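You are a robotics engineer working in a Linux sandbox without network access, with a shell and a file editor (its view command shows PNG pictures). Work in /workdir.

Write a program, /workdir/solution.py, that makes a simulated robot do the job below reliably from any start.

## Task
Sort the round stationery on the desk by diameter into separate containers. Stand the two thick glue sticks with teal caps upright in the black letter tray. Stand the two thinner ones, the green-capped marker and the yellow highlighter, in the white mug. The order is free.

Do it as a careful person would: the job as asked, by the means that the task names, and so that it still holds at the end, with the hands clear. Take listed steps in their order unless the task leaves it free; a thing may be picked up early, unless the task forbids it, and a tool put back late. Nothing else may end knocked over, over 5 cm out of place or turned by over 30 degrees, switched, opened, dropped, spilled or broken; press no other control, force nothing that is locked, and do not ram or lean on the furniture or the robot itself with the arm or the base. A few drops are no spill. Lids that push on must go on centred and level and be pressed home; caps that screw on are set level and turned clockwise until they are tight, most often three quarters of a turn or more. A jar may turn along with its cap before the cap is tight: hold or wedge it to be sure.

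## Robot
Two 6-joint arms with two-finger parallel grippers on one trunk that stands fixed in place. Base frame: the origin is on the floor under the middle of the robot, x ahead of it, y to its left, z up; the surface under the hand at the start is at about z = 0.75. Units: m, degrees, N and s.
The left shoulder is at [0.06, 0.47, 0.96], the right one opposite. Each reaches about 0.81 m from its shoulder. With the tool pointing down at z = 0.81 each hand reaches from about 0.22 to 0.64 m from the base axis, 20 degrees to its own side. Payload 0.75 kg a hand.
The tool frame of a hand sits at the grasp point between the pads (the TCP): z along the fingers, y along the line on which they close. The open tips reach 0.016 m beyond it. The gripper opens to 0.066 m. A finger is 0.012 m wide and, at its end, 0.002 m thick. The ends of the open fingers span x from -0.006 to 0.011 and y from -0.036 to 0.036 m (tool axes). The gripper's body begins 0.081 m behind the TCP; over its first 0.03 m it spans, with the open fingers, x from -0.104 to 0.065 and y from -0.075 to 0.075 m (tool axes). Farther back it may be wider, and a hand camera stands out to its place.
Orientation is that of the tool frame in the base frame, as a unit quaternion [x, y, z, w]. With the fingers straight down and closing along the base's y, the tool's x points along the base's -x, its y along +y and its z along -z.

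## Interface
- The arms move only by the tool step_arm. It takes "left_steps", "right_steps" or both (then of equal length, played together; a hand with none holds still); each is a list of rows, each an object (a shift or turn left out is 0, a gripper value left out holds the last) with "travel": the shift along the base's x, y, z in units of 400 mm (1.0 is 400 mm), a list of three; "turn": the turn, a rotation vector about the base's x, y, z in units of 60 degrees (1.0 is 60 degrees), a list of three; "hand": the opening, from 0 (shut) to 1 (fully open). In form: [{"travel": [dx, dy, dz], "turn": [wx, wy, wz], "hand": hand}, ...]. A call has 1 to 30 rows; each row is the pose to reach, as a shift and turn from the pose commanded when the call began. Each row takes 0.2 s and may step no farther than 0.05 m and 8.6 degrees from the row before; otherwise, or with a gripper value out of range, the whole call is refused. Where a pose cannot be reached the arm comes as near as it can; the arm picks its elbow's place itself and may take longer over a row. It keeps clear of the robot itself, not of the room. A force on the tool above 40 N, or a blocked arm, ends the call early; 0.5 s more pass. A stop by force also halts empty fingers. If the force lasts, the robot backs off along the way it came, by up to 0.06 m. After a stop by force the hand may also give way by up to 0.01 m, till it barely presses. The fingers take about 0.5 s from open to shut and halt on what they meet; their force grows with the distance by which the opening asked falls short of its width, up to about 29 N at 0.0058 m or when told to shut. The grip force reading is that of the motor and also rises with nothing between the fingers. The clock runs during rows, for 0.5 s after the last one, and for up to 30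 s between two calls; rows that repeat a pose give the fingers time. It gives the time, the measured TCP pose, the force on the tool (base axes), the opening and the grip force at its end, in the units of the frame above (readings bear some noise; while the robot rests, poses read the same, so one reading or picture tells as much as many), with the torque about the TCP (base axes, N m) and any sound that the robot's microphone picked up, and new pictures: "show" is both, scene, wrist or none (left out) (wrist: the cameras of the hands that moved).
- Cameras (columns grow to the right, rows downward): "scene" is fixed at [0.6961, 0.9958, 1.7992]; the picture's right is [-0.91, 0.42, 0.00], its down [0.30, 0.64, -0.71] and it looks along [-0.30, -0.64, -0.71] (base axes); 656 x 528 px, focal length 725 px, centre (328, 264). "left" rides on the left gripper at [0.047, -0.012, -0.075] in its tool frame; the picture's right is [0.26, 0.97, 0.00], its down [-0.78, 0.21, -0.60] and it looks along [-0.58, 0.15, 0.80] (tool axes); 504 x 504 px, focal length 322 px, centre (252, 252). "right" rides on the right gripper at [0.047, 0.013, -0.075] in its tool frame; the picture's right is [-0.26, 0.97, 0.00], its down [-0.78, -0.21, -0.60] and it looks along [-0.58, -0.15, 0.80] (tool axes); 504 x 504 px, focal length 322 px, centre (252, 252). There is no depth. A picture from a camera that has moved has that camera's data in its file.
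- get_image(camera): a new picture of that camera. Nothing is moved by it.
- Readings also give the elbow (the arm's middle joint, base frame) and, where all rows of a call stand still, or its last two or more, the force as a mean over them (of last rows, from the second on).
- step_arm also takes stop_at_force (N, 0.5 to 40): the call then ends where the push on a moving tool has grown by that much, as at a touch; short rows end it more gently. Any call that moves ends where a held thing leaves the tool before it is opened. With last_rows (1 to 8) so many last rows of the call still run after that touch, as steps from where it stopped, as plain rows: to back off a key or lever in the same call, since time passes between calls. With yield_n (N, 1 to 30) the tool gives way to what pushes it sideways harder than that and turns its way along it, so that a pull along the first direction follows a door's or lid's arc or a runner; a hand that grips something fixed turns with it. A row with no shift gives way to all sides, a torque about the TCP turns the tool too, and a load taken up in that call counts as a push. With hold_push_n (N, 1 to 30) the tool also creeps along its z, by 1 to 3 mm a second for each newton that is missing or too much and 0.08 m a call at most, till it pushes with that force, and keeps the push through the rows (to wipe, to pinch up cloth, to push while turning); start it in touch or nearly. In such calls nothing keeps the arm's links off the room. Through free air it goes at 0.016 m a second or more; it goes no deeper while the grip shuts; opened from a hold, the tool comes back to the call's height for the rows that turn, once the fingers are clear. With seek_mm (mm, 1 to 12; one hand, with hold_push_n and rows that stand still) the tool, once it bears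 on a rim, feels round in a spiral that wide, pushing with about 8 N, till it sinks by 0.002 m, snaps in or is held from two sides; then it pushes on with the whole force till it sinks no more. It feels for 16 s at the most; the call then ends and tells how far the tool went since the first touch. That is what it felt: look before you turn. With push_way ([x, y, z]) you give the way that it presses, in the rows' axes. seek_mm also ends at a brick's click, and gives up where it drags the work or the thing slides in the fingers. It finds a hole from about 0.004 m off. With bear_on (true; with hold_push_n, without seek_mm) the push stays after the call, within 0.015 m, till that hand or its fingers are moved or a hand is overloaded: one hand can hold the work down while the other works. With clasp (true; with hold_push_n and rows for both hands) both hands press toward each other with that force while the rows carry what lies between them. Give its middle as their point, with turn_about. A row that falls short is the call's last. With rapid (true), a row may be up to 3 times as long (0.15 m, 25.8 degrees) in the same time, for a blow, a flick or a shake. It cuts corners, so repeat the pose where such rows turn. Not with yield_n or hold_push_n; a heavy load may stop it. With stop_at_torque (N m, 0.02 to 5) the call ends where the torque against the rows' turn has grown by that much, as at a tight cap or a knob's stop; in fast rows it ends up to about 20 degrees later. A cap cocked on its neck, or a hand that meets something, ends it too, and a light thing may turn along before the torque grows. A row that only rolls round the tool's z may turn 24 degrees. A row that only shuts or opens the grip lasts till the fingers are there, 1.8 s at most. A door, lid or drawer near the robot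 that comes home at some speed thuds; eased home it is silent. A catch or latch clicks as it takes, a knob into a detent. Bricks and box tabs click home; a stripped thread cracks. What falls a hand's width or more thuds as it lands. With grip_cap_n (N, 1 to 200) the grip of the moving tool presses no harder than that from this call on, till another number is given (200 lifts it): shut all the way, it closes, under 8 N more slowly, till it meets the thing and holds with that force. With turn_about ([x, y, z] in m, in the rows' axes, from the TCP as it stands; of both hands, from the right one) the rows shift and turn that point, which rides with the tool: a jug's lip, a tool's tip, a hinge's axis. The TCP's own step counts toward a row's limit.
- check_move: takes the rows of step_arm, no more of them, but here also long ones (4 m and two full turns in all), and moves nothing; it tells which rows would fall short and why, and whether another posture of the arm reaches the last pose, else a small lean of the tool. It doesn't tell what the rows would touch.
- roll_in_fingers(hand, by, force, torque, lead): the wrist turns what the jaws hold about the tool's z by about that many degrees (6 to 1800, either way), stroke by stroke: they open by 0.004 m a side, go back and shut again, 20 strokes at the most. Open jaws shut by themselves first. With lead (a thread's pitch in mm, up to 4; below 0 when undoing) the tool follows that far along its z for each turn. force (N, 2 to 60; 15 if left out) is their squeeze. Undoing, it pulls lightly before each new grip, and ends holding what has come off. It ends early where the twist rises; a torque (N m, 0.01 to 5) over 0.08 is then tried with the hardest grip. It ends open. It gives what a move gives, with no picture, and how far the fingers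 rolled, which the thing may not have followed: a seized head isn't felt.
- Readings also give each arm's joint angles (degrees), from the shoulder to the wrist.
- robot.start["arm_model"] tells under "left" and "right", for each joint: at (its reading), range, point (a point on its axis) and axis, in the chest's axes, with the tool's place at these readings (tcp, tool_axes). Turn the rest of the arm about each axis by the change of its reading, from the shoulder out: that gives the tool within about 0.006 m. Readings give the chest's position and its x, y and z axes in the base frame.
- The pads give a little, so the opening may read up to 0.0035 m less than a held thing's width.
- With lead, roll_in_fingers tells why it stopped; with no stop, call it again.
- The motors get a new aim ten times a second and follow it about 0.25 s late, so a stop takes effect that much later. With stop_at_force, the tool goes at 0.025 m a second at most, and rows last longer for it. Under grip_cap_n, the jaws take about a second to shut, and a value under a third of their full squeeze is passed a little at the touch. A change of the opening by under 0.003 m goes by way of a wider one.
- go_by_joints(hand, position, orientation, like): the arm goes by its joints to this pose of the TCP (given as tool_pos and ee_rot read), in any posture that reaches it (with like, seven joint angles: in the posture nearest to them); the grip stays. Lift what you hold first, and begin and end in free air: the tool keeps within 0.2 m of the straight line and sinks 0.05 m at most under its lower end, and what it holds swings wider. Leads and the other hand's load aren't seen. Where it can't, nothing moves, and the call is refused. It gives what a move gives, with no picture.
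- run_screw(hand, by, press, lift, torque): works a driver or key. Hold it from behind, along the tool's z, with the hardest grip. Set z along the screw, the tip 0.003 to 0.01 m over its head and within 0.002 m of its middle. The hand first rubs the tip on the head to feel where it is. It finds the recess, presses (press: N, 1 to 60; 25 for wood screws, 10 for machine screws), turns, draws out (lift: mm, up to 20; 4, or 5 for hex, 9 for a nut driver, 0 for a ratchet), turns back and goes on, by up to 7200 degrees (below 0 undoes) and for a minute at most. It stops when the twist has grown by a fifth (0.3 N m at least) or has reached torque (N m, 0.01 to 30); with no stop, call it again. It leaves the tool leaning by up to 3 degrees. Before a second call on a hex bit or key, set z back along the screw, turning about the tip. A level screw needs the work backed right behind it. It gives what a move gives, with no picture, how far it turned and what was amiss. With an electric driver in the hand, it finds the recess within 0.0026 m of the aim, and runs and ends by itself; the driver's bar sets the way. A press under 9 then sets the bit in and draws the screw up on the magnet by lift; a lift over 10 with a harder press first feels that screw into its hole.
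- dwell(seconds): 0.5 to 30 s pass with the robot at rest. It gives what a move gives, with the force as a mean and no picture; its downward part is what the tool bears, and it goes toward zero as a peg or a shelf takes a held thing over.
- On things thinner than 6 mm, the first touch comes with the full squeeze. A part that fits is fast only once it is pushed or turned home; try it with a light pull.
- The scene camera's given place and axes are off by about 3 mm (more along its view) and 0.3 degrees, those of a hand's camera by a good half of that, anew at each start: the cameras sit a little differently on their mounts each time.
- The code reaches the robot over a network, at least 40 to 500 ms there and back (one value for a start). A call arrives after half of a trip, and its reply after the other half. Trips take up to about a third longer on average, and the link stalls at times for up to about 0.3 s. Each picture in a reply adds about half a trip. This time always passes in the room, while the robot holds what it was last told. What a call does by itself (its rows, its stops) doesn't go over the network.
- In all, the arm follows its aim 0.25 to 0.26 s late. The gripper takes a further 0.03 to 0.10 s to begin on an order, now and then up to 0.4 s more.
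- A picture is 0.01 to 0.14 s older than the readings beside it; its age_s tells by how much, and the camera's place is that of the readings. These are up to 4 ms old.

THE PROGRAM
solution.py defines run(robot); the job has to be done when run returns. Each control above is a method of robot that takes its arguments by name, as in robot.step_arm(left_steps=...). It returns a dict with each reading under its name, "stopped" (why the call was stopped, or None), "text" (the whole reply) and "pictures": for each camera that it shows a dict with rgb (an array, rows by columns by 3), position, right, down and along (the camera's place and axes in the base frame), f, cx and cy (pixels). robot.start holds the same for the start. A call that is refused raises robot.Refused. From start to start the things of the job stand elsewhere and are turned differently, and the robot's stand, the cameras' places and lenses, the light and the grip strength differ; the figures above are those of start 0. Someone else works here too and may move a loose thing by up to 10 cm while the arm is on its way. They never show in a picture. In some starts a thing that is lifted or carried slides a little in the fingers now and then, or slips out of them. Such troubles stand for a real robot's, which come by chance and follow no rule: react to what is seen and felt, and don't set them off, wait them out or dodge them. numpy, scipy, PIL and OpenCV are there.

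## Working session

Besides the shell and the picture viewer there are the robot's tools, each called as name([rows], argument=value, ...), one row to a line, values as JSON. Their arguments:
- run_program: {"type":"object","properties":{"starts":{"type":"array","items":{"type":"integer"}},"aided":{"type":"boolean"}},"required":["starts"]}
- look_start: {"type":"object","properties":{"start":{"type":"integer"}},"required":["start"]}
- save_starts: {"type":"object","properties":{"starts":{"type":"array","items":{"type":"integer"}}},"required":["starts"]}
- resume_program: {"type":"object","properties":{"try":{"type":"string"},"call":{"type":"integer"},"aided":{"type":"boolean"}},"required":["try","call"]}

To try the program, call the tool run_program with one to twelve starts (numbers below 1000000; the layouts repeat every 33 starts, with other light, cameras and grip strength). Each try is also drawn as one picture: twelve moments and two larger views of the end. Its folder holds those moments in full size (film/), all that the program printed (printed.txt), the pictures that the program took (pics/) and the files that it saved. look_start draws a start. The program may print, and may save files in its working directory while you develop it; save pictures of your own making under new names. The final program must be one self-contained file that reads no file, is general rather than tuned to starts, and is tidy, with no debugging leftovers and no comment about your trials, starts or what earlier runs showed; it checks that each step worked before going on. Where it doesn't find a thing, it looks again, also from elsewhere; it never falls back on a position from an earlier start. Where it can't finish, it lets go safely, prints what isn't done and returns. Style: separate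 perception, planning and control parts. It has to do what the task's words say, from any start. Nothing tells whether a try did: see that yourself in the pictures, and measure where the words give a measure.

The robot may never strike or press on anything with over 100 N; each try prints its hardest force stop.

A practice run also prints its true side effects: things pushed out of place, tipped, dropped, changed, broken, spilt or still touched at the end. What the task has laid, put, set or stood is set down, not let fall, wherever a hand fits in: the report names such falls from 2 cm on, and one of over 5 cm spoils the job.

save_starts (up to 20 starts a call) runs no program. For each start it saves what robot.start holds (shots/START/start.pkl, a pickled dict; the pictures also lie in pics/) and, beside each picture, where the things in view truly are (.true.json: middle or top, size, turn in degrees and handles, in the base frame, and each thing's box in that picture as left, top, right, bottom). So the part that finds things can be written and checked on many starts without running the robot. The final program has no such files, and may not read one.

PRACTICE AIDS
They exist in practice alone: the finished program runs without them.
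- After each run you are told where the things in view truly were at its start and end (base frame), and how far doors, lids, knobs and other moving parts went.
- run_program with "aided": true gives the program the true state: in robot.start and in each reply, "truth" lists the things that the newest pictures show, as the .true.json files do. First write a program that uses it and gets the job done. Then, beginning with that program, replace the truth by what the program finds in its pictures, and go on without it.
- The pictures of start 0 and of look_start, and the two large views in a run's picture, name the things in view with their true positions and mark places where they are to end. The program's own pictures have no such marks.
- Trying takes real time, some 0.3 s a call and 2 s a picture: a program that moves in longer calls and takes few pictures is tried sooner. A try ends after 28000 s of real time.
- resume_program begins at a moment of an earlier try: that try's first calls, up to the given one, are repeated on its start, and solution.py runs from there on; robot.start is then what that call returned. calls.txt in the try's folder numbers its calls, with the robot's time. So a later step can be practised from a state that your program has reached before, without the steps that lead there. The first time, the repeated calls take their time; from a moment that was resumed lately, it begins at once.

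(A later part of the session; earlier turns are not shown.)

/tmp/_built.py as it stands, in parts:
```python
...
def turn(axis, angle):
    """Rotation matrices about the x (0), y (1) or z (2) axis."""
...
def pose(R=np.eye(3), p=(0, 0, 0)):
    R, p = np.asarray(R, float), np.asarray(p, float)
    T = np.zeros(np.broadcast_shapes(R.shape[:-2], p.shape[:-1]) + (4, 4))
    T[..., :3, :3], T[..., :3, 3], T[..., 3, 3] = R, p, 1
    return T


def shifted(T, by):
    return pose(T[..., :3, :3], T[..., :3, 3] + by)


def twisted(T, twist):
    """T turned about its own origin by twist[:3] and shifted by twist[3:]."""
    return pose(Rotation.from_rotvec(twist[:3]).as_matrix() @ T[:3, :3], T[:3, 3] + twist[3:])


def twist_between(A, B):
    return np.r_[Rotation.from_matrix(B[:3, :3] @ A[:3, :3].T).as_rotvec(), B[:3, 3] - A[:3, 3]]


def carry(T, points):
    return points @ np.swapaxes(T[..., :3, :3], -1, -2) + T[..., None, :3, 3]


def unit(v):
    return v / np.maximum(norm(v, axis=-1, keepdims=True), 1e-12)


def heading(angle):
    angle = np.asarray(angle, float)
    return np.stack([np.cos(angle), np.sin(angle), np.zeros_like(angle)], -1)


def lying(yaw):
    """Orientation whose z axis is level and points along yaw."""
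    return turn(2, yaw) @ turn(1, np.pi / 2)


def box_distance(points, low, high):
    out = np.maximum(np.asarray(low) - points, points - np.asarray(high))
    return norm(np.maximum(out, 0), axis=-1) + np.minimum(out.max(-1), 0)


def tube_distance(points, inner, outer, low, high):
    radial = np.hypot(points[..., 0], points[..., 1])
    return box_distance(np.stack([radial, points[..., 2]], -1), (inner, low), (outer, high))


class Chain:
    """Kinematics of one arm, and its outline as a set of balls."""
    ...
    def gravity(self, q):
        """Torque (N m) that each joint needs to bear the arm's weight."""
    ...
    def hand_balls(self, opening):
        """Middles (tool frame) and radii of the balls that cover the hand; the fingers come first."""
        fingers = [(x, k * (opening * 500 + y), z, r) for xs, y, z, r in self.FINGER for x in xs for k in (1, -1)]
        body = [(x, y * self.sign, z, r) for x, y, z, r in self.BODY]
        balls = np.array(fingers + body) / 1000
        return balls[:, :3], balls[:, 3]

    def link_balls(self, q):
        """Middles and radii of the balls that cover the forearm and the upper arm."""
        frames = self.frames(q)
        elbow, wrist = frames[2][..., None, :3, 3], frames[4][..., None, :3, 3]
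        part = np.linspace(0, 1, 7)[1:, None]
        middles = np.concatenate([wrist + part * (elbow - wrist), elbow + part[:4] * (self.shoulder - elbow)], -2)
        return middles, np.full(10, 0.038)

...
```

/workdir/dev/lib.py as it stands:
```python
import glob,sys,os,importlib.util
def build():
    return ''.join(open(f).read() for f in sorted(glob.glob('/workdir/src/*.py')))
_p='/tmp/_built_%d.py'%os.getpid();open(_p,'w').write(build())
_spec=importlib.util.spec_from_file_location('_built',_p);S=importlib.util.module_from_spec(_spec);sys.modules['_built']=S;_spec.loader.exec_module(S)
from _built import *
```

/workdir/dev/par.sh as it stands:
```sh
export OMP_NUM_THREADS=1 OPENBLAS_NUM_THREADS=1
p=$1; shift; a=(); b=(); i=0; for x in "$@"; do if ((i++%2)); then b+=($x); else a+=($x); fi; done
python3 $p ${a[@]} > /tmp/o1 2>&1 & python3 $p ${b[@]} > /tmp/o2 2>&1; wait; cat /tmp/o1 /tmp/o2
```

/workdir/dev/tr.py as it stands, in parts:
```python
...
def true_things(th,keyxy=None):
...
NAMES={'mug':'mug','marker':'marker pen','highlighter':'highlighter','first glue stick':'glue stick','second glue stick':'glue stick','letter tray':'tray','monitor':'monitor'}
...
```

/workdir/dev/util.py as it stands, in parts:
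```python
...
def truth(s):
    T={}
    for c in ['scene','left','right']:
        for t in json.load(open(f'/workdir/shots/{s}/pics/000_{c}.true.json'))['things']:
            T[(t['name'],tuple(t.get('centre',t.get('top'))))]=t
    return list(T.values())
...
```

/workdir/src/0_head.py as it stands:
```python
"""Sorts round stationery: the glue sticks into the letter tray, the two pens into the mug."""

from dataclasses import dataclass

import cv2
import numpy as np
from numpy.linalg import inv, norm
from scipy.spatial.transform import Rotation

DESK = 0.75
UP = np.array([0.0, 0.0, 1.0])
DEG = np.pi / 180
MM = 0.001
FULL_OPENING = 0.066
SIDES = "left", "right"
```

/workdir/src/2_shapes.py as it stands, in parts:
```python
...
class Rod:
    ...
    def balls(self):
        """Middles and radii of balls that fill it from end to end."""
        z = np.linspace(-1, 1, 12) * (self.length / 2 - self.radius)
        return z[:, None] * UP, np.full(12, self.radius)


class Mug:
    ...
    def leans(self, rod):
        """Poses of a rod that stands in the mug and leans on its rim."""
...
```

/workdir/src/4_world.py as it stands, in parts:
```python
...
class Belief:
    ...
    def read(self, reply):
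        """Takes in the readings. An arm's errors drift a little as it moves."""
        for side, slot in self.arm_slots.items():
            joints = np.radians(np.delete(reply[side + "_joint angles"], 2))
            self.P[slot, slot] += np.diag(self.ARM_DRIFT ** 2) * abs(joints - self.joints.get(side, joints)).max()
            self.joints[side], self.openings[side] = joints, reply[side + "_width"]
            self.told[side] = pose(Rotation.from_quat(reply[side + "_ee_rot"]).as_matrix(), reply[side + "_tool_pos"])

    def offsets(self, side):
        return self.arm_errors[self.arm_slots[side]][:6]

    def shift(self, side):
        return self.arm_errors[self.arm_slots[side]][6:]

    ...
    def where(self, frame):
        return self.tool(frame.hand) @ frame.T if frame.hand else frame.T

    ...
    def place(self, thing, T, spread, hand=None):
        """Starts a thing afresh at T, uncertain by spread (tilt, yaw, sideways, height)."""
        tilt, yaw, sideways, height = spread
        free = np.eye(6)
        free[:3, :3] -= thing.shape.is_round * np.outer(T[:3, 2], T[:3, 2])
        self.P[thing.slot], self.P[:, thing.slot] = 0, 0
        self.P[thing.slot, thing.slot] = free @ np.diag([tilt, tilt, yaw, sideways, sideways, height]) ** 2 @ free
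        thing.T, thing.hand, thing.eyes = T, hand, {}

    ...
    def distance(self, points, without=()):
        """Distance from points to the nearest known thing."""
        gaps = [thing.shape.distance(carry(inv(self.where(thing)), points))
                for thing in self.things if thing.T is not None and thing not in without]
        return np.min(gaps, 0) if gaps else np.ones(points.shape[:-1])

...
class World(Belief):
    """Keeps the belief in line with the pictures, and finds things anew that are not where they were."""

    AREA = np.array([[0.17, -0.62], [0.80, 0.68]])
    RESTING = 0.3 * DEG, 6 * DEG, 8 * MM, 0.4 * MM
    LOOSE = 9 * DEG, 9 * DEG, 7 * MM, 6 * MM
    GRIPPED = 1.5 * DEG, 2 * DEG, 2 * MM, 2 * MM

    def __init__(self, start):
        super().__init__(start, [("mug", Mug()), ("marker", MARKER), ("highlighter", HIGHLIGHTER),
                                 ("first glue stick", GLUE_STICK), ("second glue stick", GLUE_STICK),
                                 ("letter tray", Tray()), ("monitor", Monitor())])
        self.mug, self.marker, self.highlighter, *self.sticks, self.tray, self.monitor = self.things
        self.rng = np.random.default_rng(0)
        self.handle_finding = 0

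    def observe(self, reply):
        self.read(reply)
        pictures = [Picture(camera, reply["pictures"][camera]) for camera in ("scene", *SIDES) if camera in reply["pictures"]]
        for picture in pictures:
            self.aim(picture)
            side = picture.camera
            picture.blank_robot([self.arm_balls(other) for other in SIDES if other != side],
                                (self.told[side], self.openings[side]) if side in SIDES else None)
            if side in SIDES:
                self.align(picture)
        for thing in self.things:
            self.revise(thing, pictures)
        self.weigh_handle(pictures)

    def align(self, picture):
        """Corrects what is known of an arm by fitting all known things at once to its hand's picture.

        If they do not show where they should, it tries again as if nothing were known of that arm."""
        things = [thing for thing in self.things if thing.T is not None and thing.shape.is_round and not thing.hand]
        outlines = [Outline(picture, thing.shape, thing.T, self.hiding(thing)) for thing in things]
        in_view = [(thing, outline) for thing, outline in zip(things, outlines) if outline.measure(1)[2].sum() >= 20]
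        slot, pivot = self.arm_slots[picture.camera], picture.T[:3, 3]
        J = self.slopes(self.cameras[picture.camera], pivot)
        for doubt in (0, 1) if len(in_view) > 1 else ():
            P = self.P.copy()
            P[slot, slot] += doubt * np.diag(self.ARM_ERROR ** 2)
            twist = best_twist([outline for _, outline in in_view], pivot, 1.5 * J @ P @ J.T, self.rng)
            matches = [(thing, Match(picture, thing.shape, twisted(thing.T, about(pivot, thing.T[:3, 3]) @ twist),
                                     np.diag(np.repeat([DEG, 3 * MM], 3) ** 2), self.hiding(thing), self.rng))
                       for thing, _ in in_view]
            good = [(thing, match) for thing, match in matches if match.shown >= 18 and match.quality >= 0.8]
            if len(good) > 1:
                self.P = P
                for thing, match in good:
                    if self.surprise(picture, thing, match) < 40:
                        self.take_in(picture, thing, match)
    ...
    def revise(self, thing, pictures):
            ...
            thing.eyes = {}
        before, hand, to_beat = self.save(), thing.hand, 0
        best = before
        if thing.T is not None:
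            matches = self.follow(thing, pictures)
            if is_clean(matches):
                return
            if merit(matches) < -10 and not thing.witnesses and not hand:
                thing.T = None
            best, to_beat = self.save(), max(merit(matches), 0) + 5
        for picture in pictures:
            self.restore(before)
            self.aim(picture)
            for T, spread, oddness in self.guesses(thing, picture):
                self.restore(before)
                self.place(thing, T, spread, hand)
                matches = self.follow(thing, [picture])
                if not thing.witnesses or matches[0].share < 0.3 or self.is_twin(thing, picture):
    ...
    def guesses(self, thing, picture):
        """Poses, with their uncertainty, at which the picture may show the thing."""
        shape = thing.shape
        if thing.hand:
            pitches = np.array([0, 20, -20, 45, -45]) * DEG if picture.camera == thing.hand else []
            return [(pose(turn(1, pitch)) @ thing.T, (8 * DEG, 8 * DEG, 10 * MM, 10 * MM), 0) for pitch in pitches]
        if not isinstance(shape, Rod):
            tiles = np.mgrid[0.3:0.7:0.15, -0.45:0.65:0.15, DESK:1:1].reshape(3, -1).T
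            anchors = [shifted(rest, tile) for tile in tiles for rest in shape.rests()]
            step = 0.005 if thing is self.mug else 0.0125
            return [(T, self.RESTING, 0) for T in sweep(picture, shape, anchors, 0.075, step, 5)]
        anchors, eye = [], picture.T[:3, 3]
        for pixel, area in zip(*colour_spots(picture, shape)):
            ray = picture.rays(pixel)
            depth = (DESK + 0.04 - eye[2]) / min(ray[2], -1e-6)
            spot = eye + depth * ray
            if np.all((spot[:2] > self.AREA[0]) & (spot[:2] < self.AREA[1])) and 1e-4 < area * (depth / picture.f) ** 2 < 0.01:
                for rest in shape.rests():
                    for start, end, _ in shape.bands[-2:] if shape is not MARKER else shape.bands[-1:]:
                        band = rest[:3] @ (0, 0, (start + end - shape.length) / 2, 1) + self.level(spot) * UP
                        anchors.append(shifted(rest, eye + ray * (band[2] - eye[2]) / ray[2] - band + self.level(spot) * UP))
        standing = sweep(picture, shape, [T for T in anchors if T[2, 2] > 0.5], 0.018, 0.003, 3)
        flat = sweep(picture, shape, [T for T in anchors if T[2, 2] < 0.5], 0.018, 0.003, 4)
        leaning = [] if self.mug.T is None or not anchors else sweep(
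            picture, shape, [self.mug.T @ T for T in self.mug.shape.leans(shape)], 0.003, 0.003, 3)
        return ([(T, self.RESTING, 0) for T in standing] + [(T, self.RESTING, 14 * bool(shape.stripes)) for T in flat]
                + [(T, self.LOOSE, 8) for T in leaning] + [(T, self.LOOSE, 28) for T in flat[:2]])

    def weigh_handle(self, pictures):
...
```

```bash
cd /workdir; python3 - <<'E'
s=open('src/4_world.py').read()
s=s.replace('''uncertain by spread (tilt, yaw, sideways, height)."""
        tilt, yaw, sideways, height = spread
''','''uncertain by spread (degrees about x, y and z, then mm along them)."""
''').replace("np.diag([tilt, tilt, yaw, sideways, sideways, height]) ** 2","np.diag(spread * np.repeat([DEG, MM], 3)) ** 2")
s=s.replace('''    RESTING = 0.3 * DEG, 6 * DEG, 8 * MM, 0.4 * MM
    LOOSE = 9 * DEG, 9 * DEG, 7 * MM, 6 * MM
    GRIPPED = 1.5 * DEG, 2 * DEG, 2 * MM, 2 * MM
''','''    RESTING, LOOSE = (0.3, 0.3, 6, 8, 8, 0.4), (9, 9, 9, 7, 7, 6)
    GRIPPED, SLID = (1, 2.5, 1, 2, 0.4, 2), (1.5, 10, 1.5, 10, 0.5, 10)
''').replace("(8 * DEG, 8 * DEG, 10 * MM, 10 * MM), 0)","self.SLID, 0)")
s=s.replace('''        self.handle_finding = 0

''','''        self.handle_finding = 0

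    def held(self, side):
        return next((thing for thing in self.things if thing.hand == side), None)

    def grasp(self, rod, side):
        """Notes that the pads have closed on the rod, which centres it between them."""
        T = inv(self.tool(side)) @ rod.T
        self.place(rod, pose(turn(1, np.arctan2(T[0, 2], T[2, 2])), T[:3, 3] * (1, 0, 1)), self.GRIPPED, side)

    def release(self, rod):
        """Notes that the rod was let go: it comes to rest upright or flat, or else leans on something."""
        T = self.where(rod)
        rest = max(rod.shape.rests(), key=lambda rest: rest[:3, 2] @ T[:3, 2])
        rest = shifted(rest, (T[0, 3], T[1, 3], self.level(T[:3, 3])))
        rests = rest[:3, 2] @ T[:3, 2] > 0.99 and abs(rest[2, 3] - T[2, 3]) < 0.006
        self.place(rod, *((rest, self.RESTING) if rests else (T, self.LOOSE)))
        rod.witnesses = ()

    def lose(self, thing):
        thing.T, thing.hand, thing.witnesses = None, None, ()

    def home(self, rod):
        return self.tray if rod in self.sticks else self.mug

    def is_home(self, rod):
        """Whether the rod stands in its container."""
        home = self.home(rod)
        if rod.T is None or home.T is None or rod.hand:
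            return False
        T = inv(home.T) @ rod.T
        foot = T[:3, 3] - np.sign(T[2, 2]) * T[:3, 2] * rod.shape.length / 2
        if home is self.tray:
            return T[2, 2] > np.cos(8 * DEG) and foot[2] < 0.012 and np.all(abs(foot[:2]) < home.shape.half - 0.01)
        return abs(T[2, 2]) > np.cos(45 * DEG) and foot[2] < 0.04 and norm(foot[:2]) < home.shape.radius

''')
s=s.replace("                thing.T = None\n","                self.lose(thing)\n")
open('src/4_world.py','w').write(s)
s=open('src/0_head.py').read()
s=s.replace("from scipy.spatial","from scipy.sparse.csgraph import dijkstra\nfrom scipy.spatial")
open('src/0_head.py','w').write(s)
E
cat > src/5_planning.py <<'E'


# ---------------------------------------------------------------- planning

class Setback(Exception):
    """A step did not work out and has to be planned again."""


@dataclass
class Move:
    """A straight way in to a pose at which a rod is grasped or set down."""
    side: str
    rod: Thing
    anchor: Thing           # the thing to which the goal is fixed
    goal: np.ndarray        # in the anchor's frame: the tool's pose for a grasp, else the rod's
    posture: np.ndarray
    opening: float
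    cost: float
    way_out: np.ndarray = None      # from the goal to the hover pose
    route: list = None              # postures that lead to the hover pose


class Space:
    """The room that one arm has, given all that is known."""

    MARGINS = {Rod: 0.004, Mug: 0.004, Tray: 0.008, Monitor: 0.02}
    PLATFORM = (-0.4, -0.65, 0), (0.18, 0.65, 0.84)
    POLE = (-0.4, -0.08, 0), (-0.1, 0.08, 2)
    HAND_HULL = np.array([(-0.015, 0, -0.105), (0, 0, -0.03), (0, 0, -0.18)]), np.array([0.11, 0.06, 0.06])

    def __init__(self, world, side, other_posture=None):
        self.world, self.side, self.chain = world, side, world.chains[side]
        other = SIDES[side == "left"]
        q = world.posture(other) if other_posture is None else other_posture
        links = world.chains[other].link_balls(q)
        self.other_arm = (np.vstack([carry(world.chains[other].tool(q), self.HAND_HULL[0]), links[0]]),
                          np.r_[self.HAND_HULL[1], links[1]])
        self.things = [thing for thing in world.things if thing.T is not None and not thing.hand]
        tops = [thing.T[2, 3] + abs(thing.T[2, 2]) * thing.shape.length / 2 for thing in self.things
                if isinstance(thing.shape, Rod)]
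        self.ceiling = max(tops + [DESK + 0.1]) + 0.02

    def postures(self, T):
        return self.chain.postures(shifted(T, -self.world.shift(self.side)))

    def tool(self, q):
        return shifted(self.chain.tool(q), self.world.shift(self.side))

    def line(self, posture, A, B, count=None):
        """Postures that take the tool straight from A to B, starting near posture; None if there are none."""
        twist = twist_between(A, B)
        count = count or int(max(norm(twist[3:]) / 0.012, norm(twist[:3]) / (4 * DEG))) + 1
        options, possible = self.chain.postures(np.array([
            shifted(twisted(A, twist * k / count), -self.world.shift(self.side)) for k in range(count + 1)]), 0.01)
        wrist = abs(options[0] - posture).sum(1).argmin()
        smooth = abs(np.diff(options[:, wrist], axis=0)).max() < 14 * DEG
        return options[:, wrist] if smooth and possible[1:, wrist].all() else None

    def room(self, points, radii, without=None):
        """How far balls stay from all things, beyond the margins."""
        return np.min([thing.shape.distance(carry(inv(thing.T), points)) - self.MARGINS[type(thing.shape)]
                       for thing in self.things if thing is not without] + [np.ones(points.shape[:-1])], 0) - radii

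    def gap(self, q, opening, load=None, without=None, aloft=False):
        """For each posture: the least room that the arm, and its load (rod, pose in the hand), have."""
        middles, radii = self.chain.balls(q, opening)
        middles, is_tip = middles + self.world.shift(self.side), radii < 0.0135
        is_tip[2 * sum(len(xs) for xs, *_ in Chain.FINGER):] = False
        radii = radii + np.where(is_tip, 0, 0.005)
        radii[-10:] += 0.008
        height = middles[..., 2] - radii - (self.ceiling - 0.01 if aloft else DESK)
        robot = [box_distance(middles, *box) for box in (self.PLATFORM, self.POLE)]
        robot += [tube_distance(middles - chain.shoulder, -1, 0.1, -0.2, 0.04) for chain in self.world.chains.values()]
        robot.append((norm(middles[..., None, :] - self.other_arm[0], axis=-1) - self.other_arm[1]).min(-1) - 0.02)
        gaps = [self.room(middles, radii, without), (np.min(robot, 0) - radii - 0.02)[..., :-4],
                np.where(is_tip & (height > -0.002) & (not aloft), 1, height)]
        if load is not None:
            middles, radii = load[0].shape.balls()
            middles = carry(self.tool(q) @ load[1], middles)
            gaps.append(self.room(middles, radii, load[0]) + (0 if aloft else 0.004))
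            gaps += [middles[..., 2] - radii - self.ceiling + 0.01] if aloft else []
        return np.min([gap.min(-1) for gap in gaps], 0)

    def load(self):
        rod = self.world.held(self.side)
        return rod and (rod, rod.T)

    def ways_out(self, T, opening, load, slanted=False):
        """Straight shifts that bring the hand, and its load, from T to above all loose things."""
        middles, radii = self.chain.hand_balls(opening)
        if load is not None:
            middles, radii = np.vstack([middles, carry(load[1], load[0].shape.balls()[0])]), np.r_[radii, load[0].shape.balls()[1]]
        rise = max(self.ceiling + 0.012 - np.min(carry(T, middles)[:, 2] - radii), 0)
        ways = [-T[:3, 2], unit(UP - T[:3, 2]), UP] if load is None else [UP, unit(UP - T[:3, 2])]
        ways += [unit(UP + 0.8 * aside) for aside in heading(np.arange(0, 360, 45) * DEG)] if slanted else []
        return [way * rise / way[2] for way in ways if way[2] > 0.55]

    def way_out(self, posture, T, ways, *burden):
        """The first of the ways that has about as much room as any: its shift, its postures and its room."""
        lines = [(way, self.line(posture, T, shifted(T, way))) for way in ways]
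        found = [(way, line, self.gap(line[1:], *burden).min()) for way, line in lines if line is not None]
        enough = min(max([gap for *_, gap in found], default=0) - MM, 0.008)
        return next((entry for entry in found if entry[2] >= enough), (None, None, -1))

    def route(self, start, goal, opening, load, rng):
        """Postures that lead from start to goal above all loose things; None if there are none."""
        ends = np.array([start, goal])
        end_gaps = np.minimum(self.gap(ends, opening, load, aloft=True) - 2 * MM, 0.008)
        front = min(self.tool(ends)[:, 0, 3].min(), 0.35) - (0.04 if load else 0.15)

        def is_free(q):
            nearness = np.maximum(1 - abs(q[:, None] - ends).max(-1) / (25 * DEG), 0)
            needed = (0.008 + nearness * (end_gaps - 0.008)).min(1)
            return (self.gap(q, opening, load, aloft=True) > needed) & (self.tool(q)[:, 0, 3] > front)

        def is_open(a, b):
            return is_free(np.linspace(a, b, int(abs(b - a).max() / (2.5 * DEG)) + 3)[1:-1]).all()

        if is_open(start, goal):
            return [goal]
        noise = rng.normal(size=(900, 6)) * rng.uniform(0.2, 1.5, (900, 1)) * np.radians([15, 15, 18, 25, 25, 25])
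        nodes = start + rng.uniform(-0.1, 1.1, (900, 1)).clip(0, 1) * (goal - start) + noise
        nodes = nodes[np.all((nodes > Chain.LIMITS[:, 0] + 0.1) & (nodes < Chain.LIMITS[:, 1] - 0.1), 1)]
        nodes = np.vstack([ends, nodes[is_free(nodes) & (abs(nodes[:, 4]) > 0.15)][:200]])
        lengths = norm((nodes[:, None] - nodes) * (2, 2, 2, 1, 1, 0.7), axis=-1) ** 1.2 + 0.4
        proven = set()
        for _ in range(250):
            before, chain = dijkstra(lengths, indices=0, return_predecessors=True)[1], [1]
            while before[chain[0]] >= 0:
                chain.insert(0, before[chain[0]])
            if chain[0] != 0:
                return None
            for edge in zip(chain, chain[1:]):
                if edge not in proven and not is_open(*nodes[list(edge)]):
                    lengths[edge] = lengths[edge[::-1]] = np.inf
                    break
                proven.add(edge)
            else:
                return list(nodes[chain[1:]])
        return None


def awkwardness(q):
    """Cost of postures with a straight wrist, a stretched elbow or a joint near its end."""
    to_end = np.minimum(q - Chain.LIMITS[:, 0], Chain.LIMITS[:, 1] - q)
    return (np.maximum(1 - abs(q[..., 4]) / (40 * DEG), 0) ** 2 * 4 + np.maximum(1 - q[..., 2] / (70 * DEG), 0) * 2
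            + np.sum(np.maximum(1 - to_end / (20 * DEG), 0) ** 2, -1))


def tightness(gap):
    return np.where(gap > 0, 0.012 / (np.maximum(gap, 0) + 0.004), np.inf)


class Planner:
    LOOKOUT = np.radians([35, -25, 95, 0, 82, 0])

    def __init__(self, world):
        self.world, self.rng = world, np.random.default_rng(1)

    def grips(self, rod):
        """Poses of the rod in the hand, each with its cost: held near an end, the rest pointing away from the hand."""
        shape, found = rod.shape, []
        for angle in np.arange(-90, 91, 7.5) * DEG:
            reach = (shape.radius - 0.0032 - 0.0025 * np.cos(angle)) / max(abs(np.sin(angle)), 0.01)
            between_pads = np.array([0.0025, 0, max(0.0135 - reach, 0.003)])
            for way in (1,) if rod in self.world.sticks else (1, -1):
                R = turn(1, np.pi * (way > 0) - angle)
                for from_end, dislike in ((0.006 + 0.13 * shape.length, 0), (0.012, 0.8)):
                    H = pose(R, between_pads - way * (shape.length / 2 - from_end) * R[:, 2])
                    found.append((H, dislike + 1.5 * (way < 0)))
        return found

    def spots(self, rod, into):
        """Poses in which the rod may be set down in a container or on the desk (None), with their costs."""
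        world, shape, yaws = self.world, rod.shape, np.arange(0, 360, 15) * DEG
        if into is world.mug:
            mug, feet = into.shape, np.vstack([np.zeros(3), 0.008 * heading(yaws[::4]), 0.016 * heading(yaws[::2])])
            yaw, lean, foot = (a.ravel() for a in np.meshgrid(yaws, np.radians([-18, -11, -5, 5, 11, 18]), range(len(feet))))
            R, feet = turn(2, yaw) @ turn(1, lean), feet[foot]
            floor = mug.floor + 0.6 * shape.radius * abs(np.sin(lean)) - 0.5 * MM
            poses = into.T @ pose(R, feet + floor[:, None] * UP + R[..., 2] * shape.length / 2)
            costs = -25 * np.sum(feet * heading(yaw), 1) * np.sign(lean) + 0.5
        else:
            if into is world.tray:
                grid = np.mgrid[-0.06:0.061:0.03, -0.105:0.106:0.035, 0:1].reshape(3, -1).T
                places, costs = carry(into.T, grid + (into.shape.floor - MM) * UP), 8 * norm(grid, axis=1)
            else:
                places = np.mgrid[0.36:0.53:0.04, -0.2:0.21:0.04, DESK:1:1].reshape(3, -1).T
                places = places[[world.level(place) == DESK for place in places]]
                costs = 5 * norm(places[:, :2] - (0.42, 0), axis=1)
            rests = [pose(turn(2, yaw), shape.length / 2 * UP) for yaw in yaws] if shape.stripes else []
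            if into is None:
                rests += [pose(lying(yaw) @ turn(2, roll), shape.radius * UP) for yaw in yaws[::2] for roll in (0, np.pi)]
            poses = np.array([shifted(rest, place) for place in places for rest in rests])
            costs = np.repeat(costs, len(rests)) + 3 * (poses[:, 2, 2] < 0.5) * bool(shape.stripes)
        middles, radii = shape.balls()
        room = Space(world, "left").room(carry(poses, middles[1:]), radii[1:], rod).min(1)
        costs = costs + tightness(room) + (0 if into is world.mug else 3 * np.maximum(1 - room / 0.06, 0))
        best = np.argsort(costs)[:min(np.isfinite(costs).sum(), 700)]
        return poses[best], costs[best]

    def ranked(self, space, tools, costs, start, *burden):
        """The tool poses that the arm can take, the best first: (cost, index, posture)."""
        options, possible = space.postures(tools)
        index, wrist = np.nonzero(possible & (abs(options[..., 4]) > 12 * DEG))
        q = options[index, wrist]
        if not len(q):
            return []
        costs = costs[index] + awkwardness(q) + tightness(space.gap(q, *burden))
        costs += 0.12 * norm(q - start, axis=1) + self.rng.uniform(0, 0.05, len(q))
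        return [(costs[k], index[k], q[k]) for k in np.argsort(costs) if np.isfinite(costs[k])]

    def settings(self, space, rod, H, into, spots, start):
        """Ways to set down a rod that is held as H, the best first."""
        poses, costs = spots
        if into is self.world.mug and H[2, 2] * 0 + H[:3, 2] @ H[:3, 3] > 0:
            poses = poses @ pose(turn(1, np.pi))
        tools, shut = poses @ inv(H), 2 * rod.shape.radius
        opening = shut + (0.01 if into is self.world.mug else 0.02)
        for cost, k, q in self.ranked(space, tools, costs, start, opening, None, rod)[:25]:
            way = space.ways_out(tools[k], shut, (rod, H))[0]
            if into is self.world.mug:
                way = poses[k][:3, 2] * way[2] / poses[k][2, 2]
            way, line, gap = space.way_out(q, tools[k], [way], shut, (rod, H), rod)
            if gap > 0 and space.gap(line[-1:], shut, (rod, H), rod, True)[0] > 0 and space.way_out(
                    q, tools[k], space.ways_out(tools[k], opening, None), opening, None, rod)[2] > 0:
                anchor = into or self.world.monitor
                yield Move(space.side, rod, anchor, inv(anchor.T) @ poses[k], line[-1], opening, cost, way)

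    def plan_setting(self, side, into):
        rod, space, start = self.world.held(side), Space(self.world, side), self.world.posture(side)
        for move in self.settings(space, rod, rod.T, into, self.spots(rod, into), start):
            move.route = space.route(start, move.posture, 2 * rod.shape.radius, space.load(), self.rng)
            if move.route:
                return move
        return None

    def graspings(self, space, rod):
        """Grasps that an arm can take, the best first: (cost, posture, tool pose, opening, grip number)."""
        grips, axis = self.grips(rod), rod.T[:3, 2]
        is_flat = abs(axis[2]) < 0.7
        level = unit(np.cross(UP, axis)) if is_flat else unit(np.cross(axis, (1, 0, 0)))
        T = pose(np.array([np.cross(level, axis), level, axis]).T, rod.T[:3, 3])
        rolls = np.radians([0, 180] if is_flat else np.arange(0, 360, 15))
        tools = np.array([T @ pose(turn(2, roll)) @ inv(H) for H, _ in grips for roll in rolls])
        tilts = np.arccos(np.clip(-tools[:, 2, 2], -1, 1)) * -np.sign(tools[:, 2, 0])
        costs = np.repeat([cost for _, cost in grips], len(rolls)) + 0.8 * (tilts - 20 * DEG) ** 2
        found = []
        for spare, dislike in ((0.022, 0), (0.011, 1.2)):
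            opening = 2 * rod.shape.radius + spare
            found += [(cost + dislike, q, tools[k], opening, k // len(rolls)) for cost, k, q in self.ranked(
                space, tools, costs, self.world.posture(space.side), opening, None, rod)]
        return sorted(found, key=lambda entry: entry[0])

    def plan_grasp(self, rod, into):
        """The best grasp from which the rod can be set down there; the other arm is taken to be at its lookout."""
        grips, spots, moves, onward = self.grips(rod), self.spots(rod, into), [], {}
        for side in SIDES:
            space = Space(self.world, side, self.LOOKOUT)
            for cost, q, tool, opening, grip in self.graspings(space, rod)[:400]:
                if len(moves) > 3 and cost + min(onward.values()) > sorted(m.cost for m in moves)[3]:
                    break
                load = rod, grips[grip][0]
                key = side, grip, q[4] > 0
                if key not in onward:
                    setting = next(self.settings(space, *load, into, spots, q), None)
                    onward[key] = setting.cost if setting else np.inf
                if onward[key] == np.inf:
                    continue
                way, line, gap = space.way_out(q, tool, space.ways_out(tool, opening, None), opening, None, rod)
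                shut = 2 * rod.shape.radius
                if gap > 0 and space.gap(line[-1:], opening, None, rod, True)[0] > 0 and space.way_out(
                        q, tool, space.ways_out(tool, shut, load, True), shut, load, rod)[2] > -2 * MM:
                    total = cost + onward[key] + 0.5 * tightness(gap) + awkwardness(line).max()
                    moves.append(Move(side, rod, rod, inv(rod.T) @ tool, line[-1], opening, total, way))
        for move in sorted(moves, key=lambda move: move.cost)[:12]:
            space = Space(self.world, move.side, self.LOOKOUT)
            move.route = space.route(self.world.posture(move.side), move.posture, FULL_OPENING, None, self.rng)
            if move.route:
                return move
        return None

    def plan_view(self, side, point, tried):
        """A route to a posture from which the hand's camera has a clear view of a point, unlike the eyes tried."""
        world, space = self.world, Space(self.world, side)
        yaw, tilt, roll, away = (a.ravel() for a in np.meshgrid(
            np.arange(0, 360, 20) * DEG, np.radians([0, 20, 40]), (0, np.pi), (0.26, 0.36)))
        R = turn(2, yaw) @ turn(1, np.pi - tilt) @ turn(2, roll)
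        eyes = point - away[:, None] * (R @ unit(np.array([-0.2, 0, 1])))
        tools = pose(R, eyes - R @ world.cameras[side].T[:3, 3])
        sights = point + np.linspace(0.25, 1, 25)[:, None] * (eyes - point)[:, None]
        blocked = np.minimum(world.distance(sights), (norm(sights[..., None, :] - space.other_arm[0], axis=-1)
                                                      - space.other_arm[1]).min(-1) + 0.04).min(1) < 0.005
        costs = 4.0 * blocked + sum(3 * np.exp(-norm(eyes - eye, axis=1) / 0.1) for eye in tried)
        for _, k, q in self.ranked(space, tools, costs, world.posture(side), FULL_OPENING, None, None, True)[:5]:
            route = space.route(world.posture(side), q, FULL_OPENING, None, self.rng)
            if route:
                return route, eyes[k]
        return None, None
E
cat > src/6_control.py <<'E'


# ---------------------------------------------------------------- control

class Arm:
    """Moves one arm to true poses, making up for its joints' offsets, sag and friction."""

    FRICTION = np.radians([0.2, 1.05, 0.48, 0.22, 0.28, 0.25])
    SAG = np.radians([0, 0.2, 0.11, 0.7, 0.47, 0])

    def __init__(self, robot, world, side):
        self.robot, self.world, self.side, self.chain = robot, world, side, world.chains[side]
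        self.resume()

    def sag(self, joints):
        return self.SAG * self.chain.gravity(joints)

    def resume(self):
        """Forgets how far the joints trail their aims."""
        joints = self.world.joints[self.side]
        self.aim, self.ways = joints + self.sag(joints), np.zeros(6)
        self.middle = np.zeros(6)

    def aims(self, postures):
        """The joint aims that take the arm through these true postures."""
        at, aims = self.world.joints[self.side], []
        for joints in np.asarray(postures) - self.world.offsets(self.side):
            moves = abs(joints - at) > 0.08 * DEG
            self.ways, at = np.where(moves, np.sign(joints - at), self.ways), np.where(moves, joints, at)
            aims.append(at + self.sag(at) + self.middle + self.ways * self.FRICTION)
        return aims

    def call(self, control, **arguments):
        try:
            reply = control(**arguments)
        except self.robot.Refused as refusal:
            raise Setback(f"a move was refused: {refusal}") from None
        self.world.read(reply)
        return reply

    def arrive(self, reply, aim):
        """Learns from where the joints came to rest."""
        if reply["stopped"]:
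            self.resume()
            raise Setback(f"the {self.side} arm was stopped: {reply['stopped']}")
        joints = self.world.joints[self.side]
        self.aim, self.middle = aim, aim - joints - self.sag(joints) - self.ways * self.FRICTION

    def travel(self, route):
        for goal in route:
            start = self.world.posture(self.side)
            for posture in np.linspace(start, goal, self.legs(start, goal) + 1)[1:]:
                self.middle = np.zeros(6)
                aim = self.aims([posture])[0]
                T = self.chain.tool(aim)
                self.arrive(self.call(
                    self.robot.go_by_joints, hand=self.side, position=T[:3, 3].tolist(),
                    orientation=Rotation.from_matrix(T[:3, :3]).as_quat().tolist(),
                    like=np.insert(np.degrees(aim), 2, 0).tolist()), aim)

    def legs(self, start, goal):
        """Into how many legs a swing has to be cut so that none strays far from a straight line."""
        for count in range(1, 6):
            tips = self.chain.tool(np.linspace(start, goal, 8 * count + 1))[:, :3, 3]
            legs = [tips[8 * k:8 * k + 9] for k in range(count)]
            if all(leg[:, 2].min() > min(leg[0, 2], leg[-1, 2]) - 0.03
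                   and norm(leg - np.linspace(leg[0], leg[-1], 9), axis=1).max() < 0.14 for leg in legs):
                break
        return count

    def follow(self, postures):
        for first in range(0, len(postures), 30):
            aims, rows = self.aims(postures[first:first + 30]), []
            for aim in aims:
                twist = twist_between(self.chain.tool(self.aim), self.chain.tool(aim))
                rows.append({"travel": (twist[3:] / 0.4).tolist(), "turn": (twist[:3] / (60 * DEG)).tolist()})
            self.arrive(self.call(self.robot.step_arm, **{self.side + "_steps": rows}), aims[-1])

    def glide(self, goal, pace, tolerance=None):
        """Takes the tool straight to goal, by pace in each row, and corrects it till it is within the tolerance."""
        space = Space(self.world, self.side)
        for _ in range(4):
            posture = self.world.posture(self.side)
            twist = twist_between(space.tool(posture), goal)
            count = int(max(norm(twist[3:]) / pace, norm(twist[:3]) / (3 * DEG))) + 1
            line = space.line(posture, space.tool(posture), goal, count)
            if line is None:
                raise Setback(f"the {self.side} arm cannot go straight there")
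            self.follow(line[1:])
            miss = twist_between(self.world.tool(self.side), goal)
            if tolerance is None or max(norm(miss[3:]), 0.08 * norm(miss[:3])) < tolerance:
                return

    def set_opening(self, *openings):
        rows = [{"hand": float(np.clip(opening / FULL_OPENING, 0, 1))} for opening in openings + openings[-1:]]
        self.call(self.robot.step_arm, **{self.side + "_steps": rows})
E
cat > src/7_job.py <<'E'


# ---------------------------------------------------------------- the job

class Job:
    ROUNDS = 30
    SEARCH_POINTS = [(0.42, -0.05), (0.40, -0.35), (0.42, 0.30), (0.60, 0.05), (0.30, 0.10), (0.55, -0.30)]

    def __init__(self, robot):
        self.robot, self.world = robot, World(robot.start)
        self.planner = Planner(self.world)
        self.arms = {side: Arm(robot, self.world, side) for side in SIDES}
        self.rods = [*self.world.sticks, self.world.highlighter, self.world.marker]

    # Looking

    def look(self):
        self.world.observe(self.robot.step_arm(left_steps=[{}], right_steps=[{}], show="both"))

    def look_from_elsewhere(self, thing, hands, is_enough):
        """Takes a free hand's camera to other views of a thing, or over the desk, till is_enough() holds."""
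        tried, points = [], [np.array([x, y, DESK + 0.04]) for x, y in self.SEARCH_POINTS]
        for attempt in range(len(points)):
            if is_enough():
                break
            if thing.T is None:
                point = points.pop(0)
            elif attempt < 3:
                point = self.world.where(thing)[:3, 3] + {Mug: 0.09, Monitor: 0.15}.get(type(thing.shape), 0.02) * UP
            else:
                break
            for side in sorted(hands, key=lambda side: norm(self.world.chains[side].shoulder - point)):
                route, eye = self.planner.plan_view(side, point, tried)
                if route:
                    self.arms[side].set_opening(FULL_OPENING)
                    self.arms[side].travel(route)
                    tried.append(eye)
                    self.look()
                    break
        return is_enough()

    def make_sure_of(self, thing):
        """Sees to it that the thing is in sight now, and that two cameras have placed it."""
        if not self.look_from_elsewhere(thing, SIDES, lambda: thing.T is not None and len(thing.eyes) > 1 and (
                thing.witnesses or thing is self.world.monitor)) and thing.T is None:
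            raise Setback(f"the {thing.name} is not to be seen")

    # Moving

    def check_load(self, side):
        rod = self.world.held(side)
        if rod and self.world.openings[side] < rod.shape.radius:
            self.world.lose(rod)
            raise Setback(f"the {rod.name} slipped out of the hand")

    def withdraw(self, side, without=None):
        """Brings a hand, and what it holds, straight up above all loose things."""
        space, posture, opening = Space(self.world, side), self.world.posture(side), self.world.openings[side]
        tool = space.tool(posture)
        ways = space.ways_out(tool, opening, space.load(), True)
        rod = self.world.held(side)
        if rod and self.world.mug.T is not None and norm((self.world.where(rod) - self.world.mug.T)[:2, 3]) < 0.035:
            axis = self.world.where(rod)[:3, 2]
            ways = [axis * ways[0][2] / axis[2]] * int(abs(axis[2]) > 0.8) + ways
        if ways[0][2] > 0.008:
            way = space.way_out(posture, tool, ways, opening, space.load(), without)[0]
            if way is None:
                raise Setback(f"the {side} hand has no way up")
            self.arms[side].glide(shifted(tool, way), 0.012)

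    def park(self, side):
        world = self.world
        if abs(world.posture(side) - Planner.LOOKOUT).max() < 6 * DEG:
            return False
        space = Space(world, side)
        route = space.route(world.posture(side), Planner.LOOKOUT, FULL_OPENING, space.load(), self.planner.rng)
        if not route:
            raise Setback(f"the {side} arm has no way back")
        self.arms[side].travel(route)
        if not world.held(side):
            self.arms[side].set_opening(FULL_OPENING)
        return True

    def approach(self, move):
        """Takes the hand in to the goal in stages, and checks before each that all is still as planned."""
        world, arm, anchor = self.world, self.arms[move.side], move.anchor
        finding, is_setting = anchor.finding, bool(move.rod.hand)
        arm.travel(move.route)
        near = unit(move.way_out) * min(0.025 if is_setting else 0.045, norm(move.way_out))
        for stage, short in enumerate((near, 0 * near, 0 * near)):
            self.look()
            self.check_load(move.side)
            if stage == 0 and anchor is not world.monitor:
                self.look_from_elsewhere(anchor, [SIDES[move.side == "left"]],
                                         lambda: anchor.witnesses or anchor.finding != finding or anchor.T is None)
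            if anchor.T is None or anchor.finding != finding:
                raise Setback(f"the {anchor.name} is not where it was")
            space, posture = Space(world, move.side), world.posture(move.side)
            goal = anchor.T @ move.goal @ (inv(move.rod.T) if is_setting else np.eye(4))
            miss = twist_between(world.tool(move.side), goal)
            if stage == 2 and norm(miss[3:]) < 0.002 and norm(miss[:3]) < 2 * DEG:
                return
            for start, end in ((shifted(goal, short), goal), (space.tool(posture), shifted(goal, short))):
                line = space.line(posture, start, end)
                if line is None or space.gap(line[1:], world.openings[move.side], space.load(), move.rod).min() < -0.003:
                    raise Setback(f"the way in with the {move.rod.name} is not free")
            arm.glide(shifted(goal, short), 0.012 if stage == 0 else 0.005, 0.002 if stage == 0 else 0.001)

    def pick_up(self, move):
        world, arm, rod = self.world, self.arms[move.side], move.rod
        self.park(SIDES[move.side == "left"])
        arm.set_opening(move.opening)
        self.approach(move)
        width = 2 * rod.shape.radius
        arm.set_opening(width + 0.006, width, 0, 0)
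        if abs(world.openings[move.side] - width + 0.002) > 0.004:
            arm.set_opening(move.opening)
            raise Setback(f"the fingers did not close on the {rod.name}")
        world.grasp(rod, move.side)
        self.withdraw(move.side)
        self.look()
        self.check_load(move.side)

    def set_down(self, side):
        """Sets what a hand holds into its container or, where that cannot be reached, on the desk."""
        world, rod = self.world, self.world.held(side)
        home = world.home(rod)
        if home.T is None:
            self.look_from_elsewhere(home, [SIDES[side == "left"]], lambda: home.T is not None)
        self.park(SIDES[side == "left"])
        move = home.T is not None and self.planner.plan_setting(side, home) or self.planner.plan_setting(side, None)
        if not move:
            raise Setback(f"there is no way to set the {rod.name} down")
        self.approach(move)
        self.arms[side].set_opening(2 * rod.shape.radius, (2 * rod.shape.radius + move.opening) / 2, move.opening)
        world.release(rod)
        self.withdraw(side, rod)
        self.look()

    def recover(self):
        """After a setback: brings the hands clear and looks afresh."""
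        for side in SIDES:
            try:
                self.check_load(side)
            except Setback as setback:
                print(setback)
            self.withdraw(side)
        self.look()

    def next_step(self, failures):
        """Does the next thing that needs doing. Returns whether all is done."""
        world = self.world
        for side in SIDES:
            if world.held(side):
                self.set_down(side)
                return False
        waiting = [rod for rod in self.rods if not world.is_home(rod)]
        if not waiting or any(rod.T is None for rod in waiting):
            if sum(self.park(side) for side in SIDES):
                self.look()
                return False
        if not waiting:
            for rod in self.rods:
                self.make_sure_of(rod)
            for side in SIDES:
                self.park(side)
            return all(world.is_home(rod) for rod in self.rods)
        rod = min(waiting, key=lambda rod: failures.count(rod) // 3)
        failures.append(rod)
        for thing in (world.monitor, world.home(rod), rod):
            self.make_sure_of(thing)
        if world.is_home(rod):
            return False
        move = self.planner.plan_grasp(rod, world.home(rod)) or self.planner.plan_grasp(rod, None)
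        if not move:
            raise Setback(f"there is no way to grasp the {rod.name}")
        self.pick_up(move)
        return False

    def sort(self):
        self.world.observe({**self.robot.start, "pictures": {"scene": self.robot.start["pictures"]["scene"]}})
        for side in SIDES:
            self.park(side)
        self.look()
        failures, troubled = [], False
        for _ in range(self.ROUNDS):
            try:
                if troubled:
                    self.recover()
                troubled = False
                if self.next_step(failures):
                    print("Done: the glue sticks stand in the letter tray and the pens in the mug.")
                    return
            except Setback as setback:
                print(setback)
                troubled = True
        print("Not done:", ", ".join(rod.name for rod in self.rods if not self.world.is_home(rod)))


def run(robot):
    Job(robot).sort()
E
cat > dev/t_plan.py <<'E'
from tr import *
import time
np.set_printoptions(precision=2,suppress=True,linewidth=160)
def ideal(s,handle=True):
    st=load(s);w=World(st);TH=true_things(truth(s),key(s));sticks=[t for t in TH if t[0]=='glue stick']
    for t in w.things:
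        c=[x for x in TH if x[0]==NAMES[t.name]]
        if t.name.startswith('second'): c=c[1:]
        if not c: continue
        T=c[0][2]
        if t is w.mug:
            y=np.arctan2(T[1,0],T[0,0]);T=pose(p=T[:3,3])
            if handle: t.shape.weigh_handle(100*(np.cos(Mug.YAWS-y)>np.cos(13*DEG)))
        w.place(t,T,w.RESTING)
    for sd in SIDES: setq(w,sd,Planner.LOOKOUT)
    return w
def setq(w,sd,q): w.joints[sd]=q.copy();w.told[sd]=w.chains[sd].tool(q)
def describe(w,m):
    T=m.anchor.T@m.goal@(inv(m.rod.T) if m.rod.hand else np.eye(4))
    return '%s c%.1f tilt%d q5=%d r%d o%d'%(m.side[0],m.cost,np.degrees(np.arccos(-T[2,2])*-np.sign(T[2,0])),np.degrees(m.posture[4]),len(m.route),m.opening/MM),T
if __name__=='__main__':
  for s in map(int,sys.argv[1:]):
    w=ideal(s);p=Planner(w);out=[];t0=time.time()
    for rod in [*w.sticks,w.highlighter,w.marker]:
        if rod.T is None or w.home(rod).T is None: out.append('?');continue
        m=p.plan_grasp(rod,w.home(rod))
        if not m: out.append('NOGRASP');continue
        d,T=describe(w,m);sp=Space(w,m.side);q=sp.line(m.posture,shifted(T,m.way_out),T)[-1];setq(w,m.side,q);w.grasp(rod,m.side)
        way,line,g=sp.way_out(q,T,sp.ways_out(T,.02,sp.load(),True),2*rod.shape.radius,sp.load(),rod);setq(w,m.side,line[-1])
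        m2=p.plan_setting(m.side,w.home(rod))
        if not m2: out.append(d+' NOSET');w.lose(rod);continue
        d2,T=describe(w,m2);G=m2.anchor.T@m2.goal;out.append(d+'>'+d2[2:-4]+(' DOWN' if G[2,2]<0 else ''))
        setq(w,m.side,sp.line(m2.posture,shifted(T,m2.way_out),T)[-1]);w.release(rod)
        if w.home(rod) is w.mug: rod.T=max([w.mug.T@L for L in w.mug.shape.leans(rod.shape)],key=lambda L:L[:3,2]@G[:3,2]-norm(L[:3,3]-G[:3,3]))
        assert w.is_home(rod)
        setq(w,m.side,Planner.LOOKOUT)
    print(s,' | '.join(out),'%.0fs'%(time.time()-t0),flush=True)
E
cd dev; bash par.sh t_plan.py 0 1 2 3
```

```text
0 l c6.3 tilt22 q5=46 r1 o46>c5.5 tilt22 q5=75 r1 | l c6.4 tilt7 q5=60 r1 o46>c6.0 tilt7 q5=64 r1 | r c4.2 tilt37 q5=-51 r1 o38>c3.0 tilt-47 q5=-51 r2 | l c4.9 tilt30 q5=58 r1 o39>c3.3 tilt-65 q5=59 r2 10s
2 l c5.9 tilt7 q5=62 r1 o46>c5.4 tilt7 q5=64 r1 | l c6.5 tilt29 q5=50 r1 o46>c6.1 tilt29 q5=73 r1 | NOGRASP | NOGRASP 5s
1 l c6.5 tilt22 q5=50 r1 o46>c5.5 tilt22 q5=66 r1 | l c6.4 tilt22 q5=49 r1 o46>c6.0 tilt22 q5=68 r1 | r c5.1 tilt30 q5=65 r1 o38>c2.8 tilt-54 q5=44 r2 DOWN | r c3.7 tilt-7 q5=82 r1 o39>c3.0 tilt77 q5=-34 r2 11s
3 l c5.8 tilt7 q5=62 r1 o46>c5.4 tilt7 q5=65 r1 | l c6.6 tilt29 q5=38 r1 o46>c6.1 tilt29 q5=62 r1 | r c4.6 tilt22 q5=80 r1 o38>c3.3 tilt-56 q5=-40 r3 | r c4.2 tilt14 q5=83 r1 o39>c3.1 tilt-70 q5=-28 r2 13s
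```

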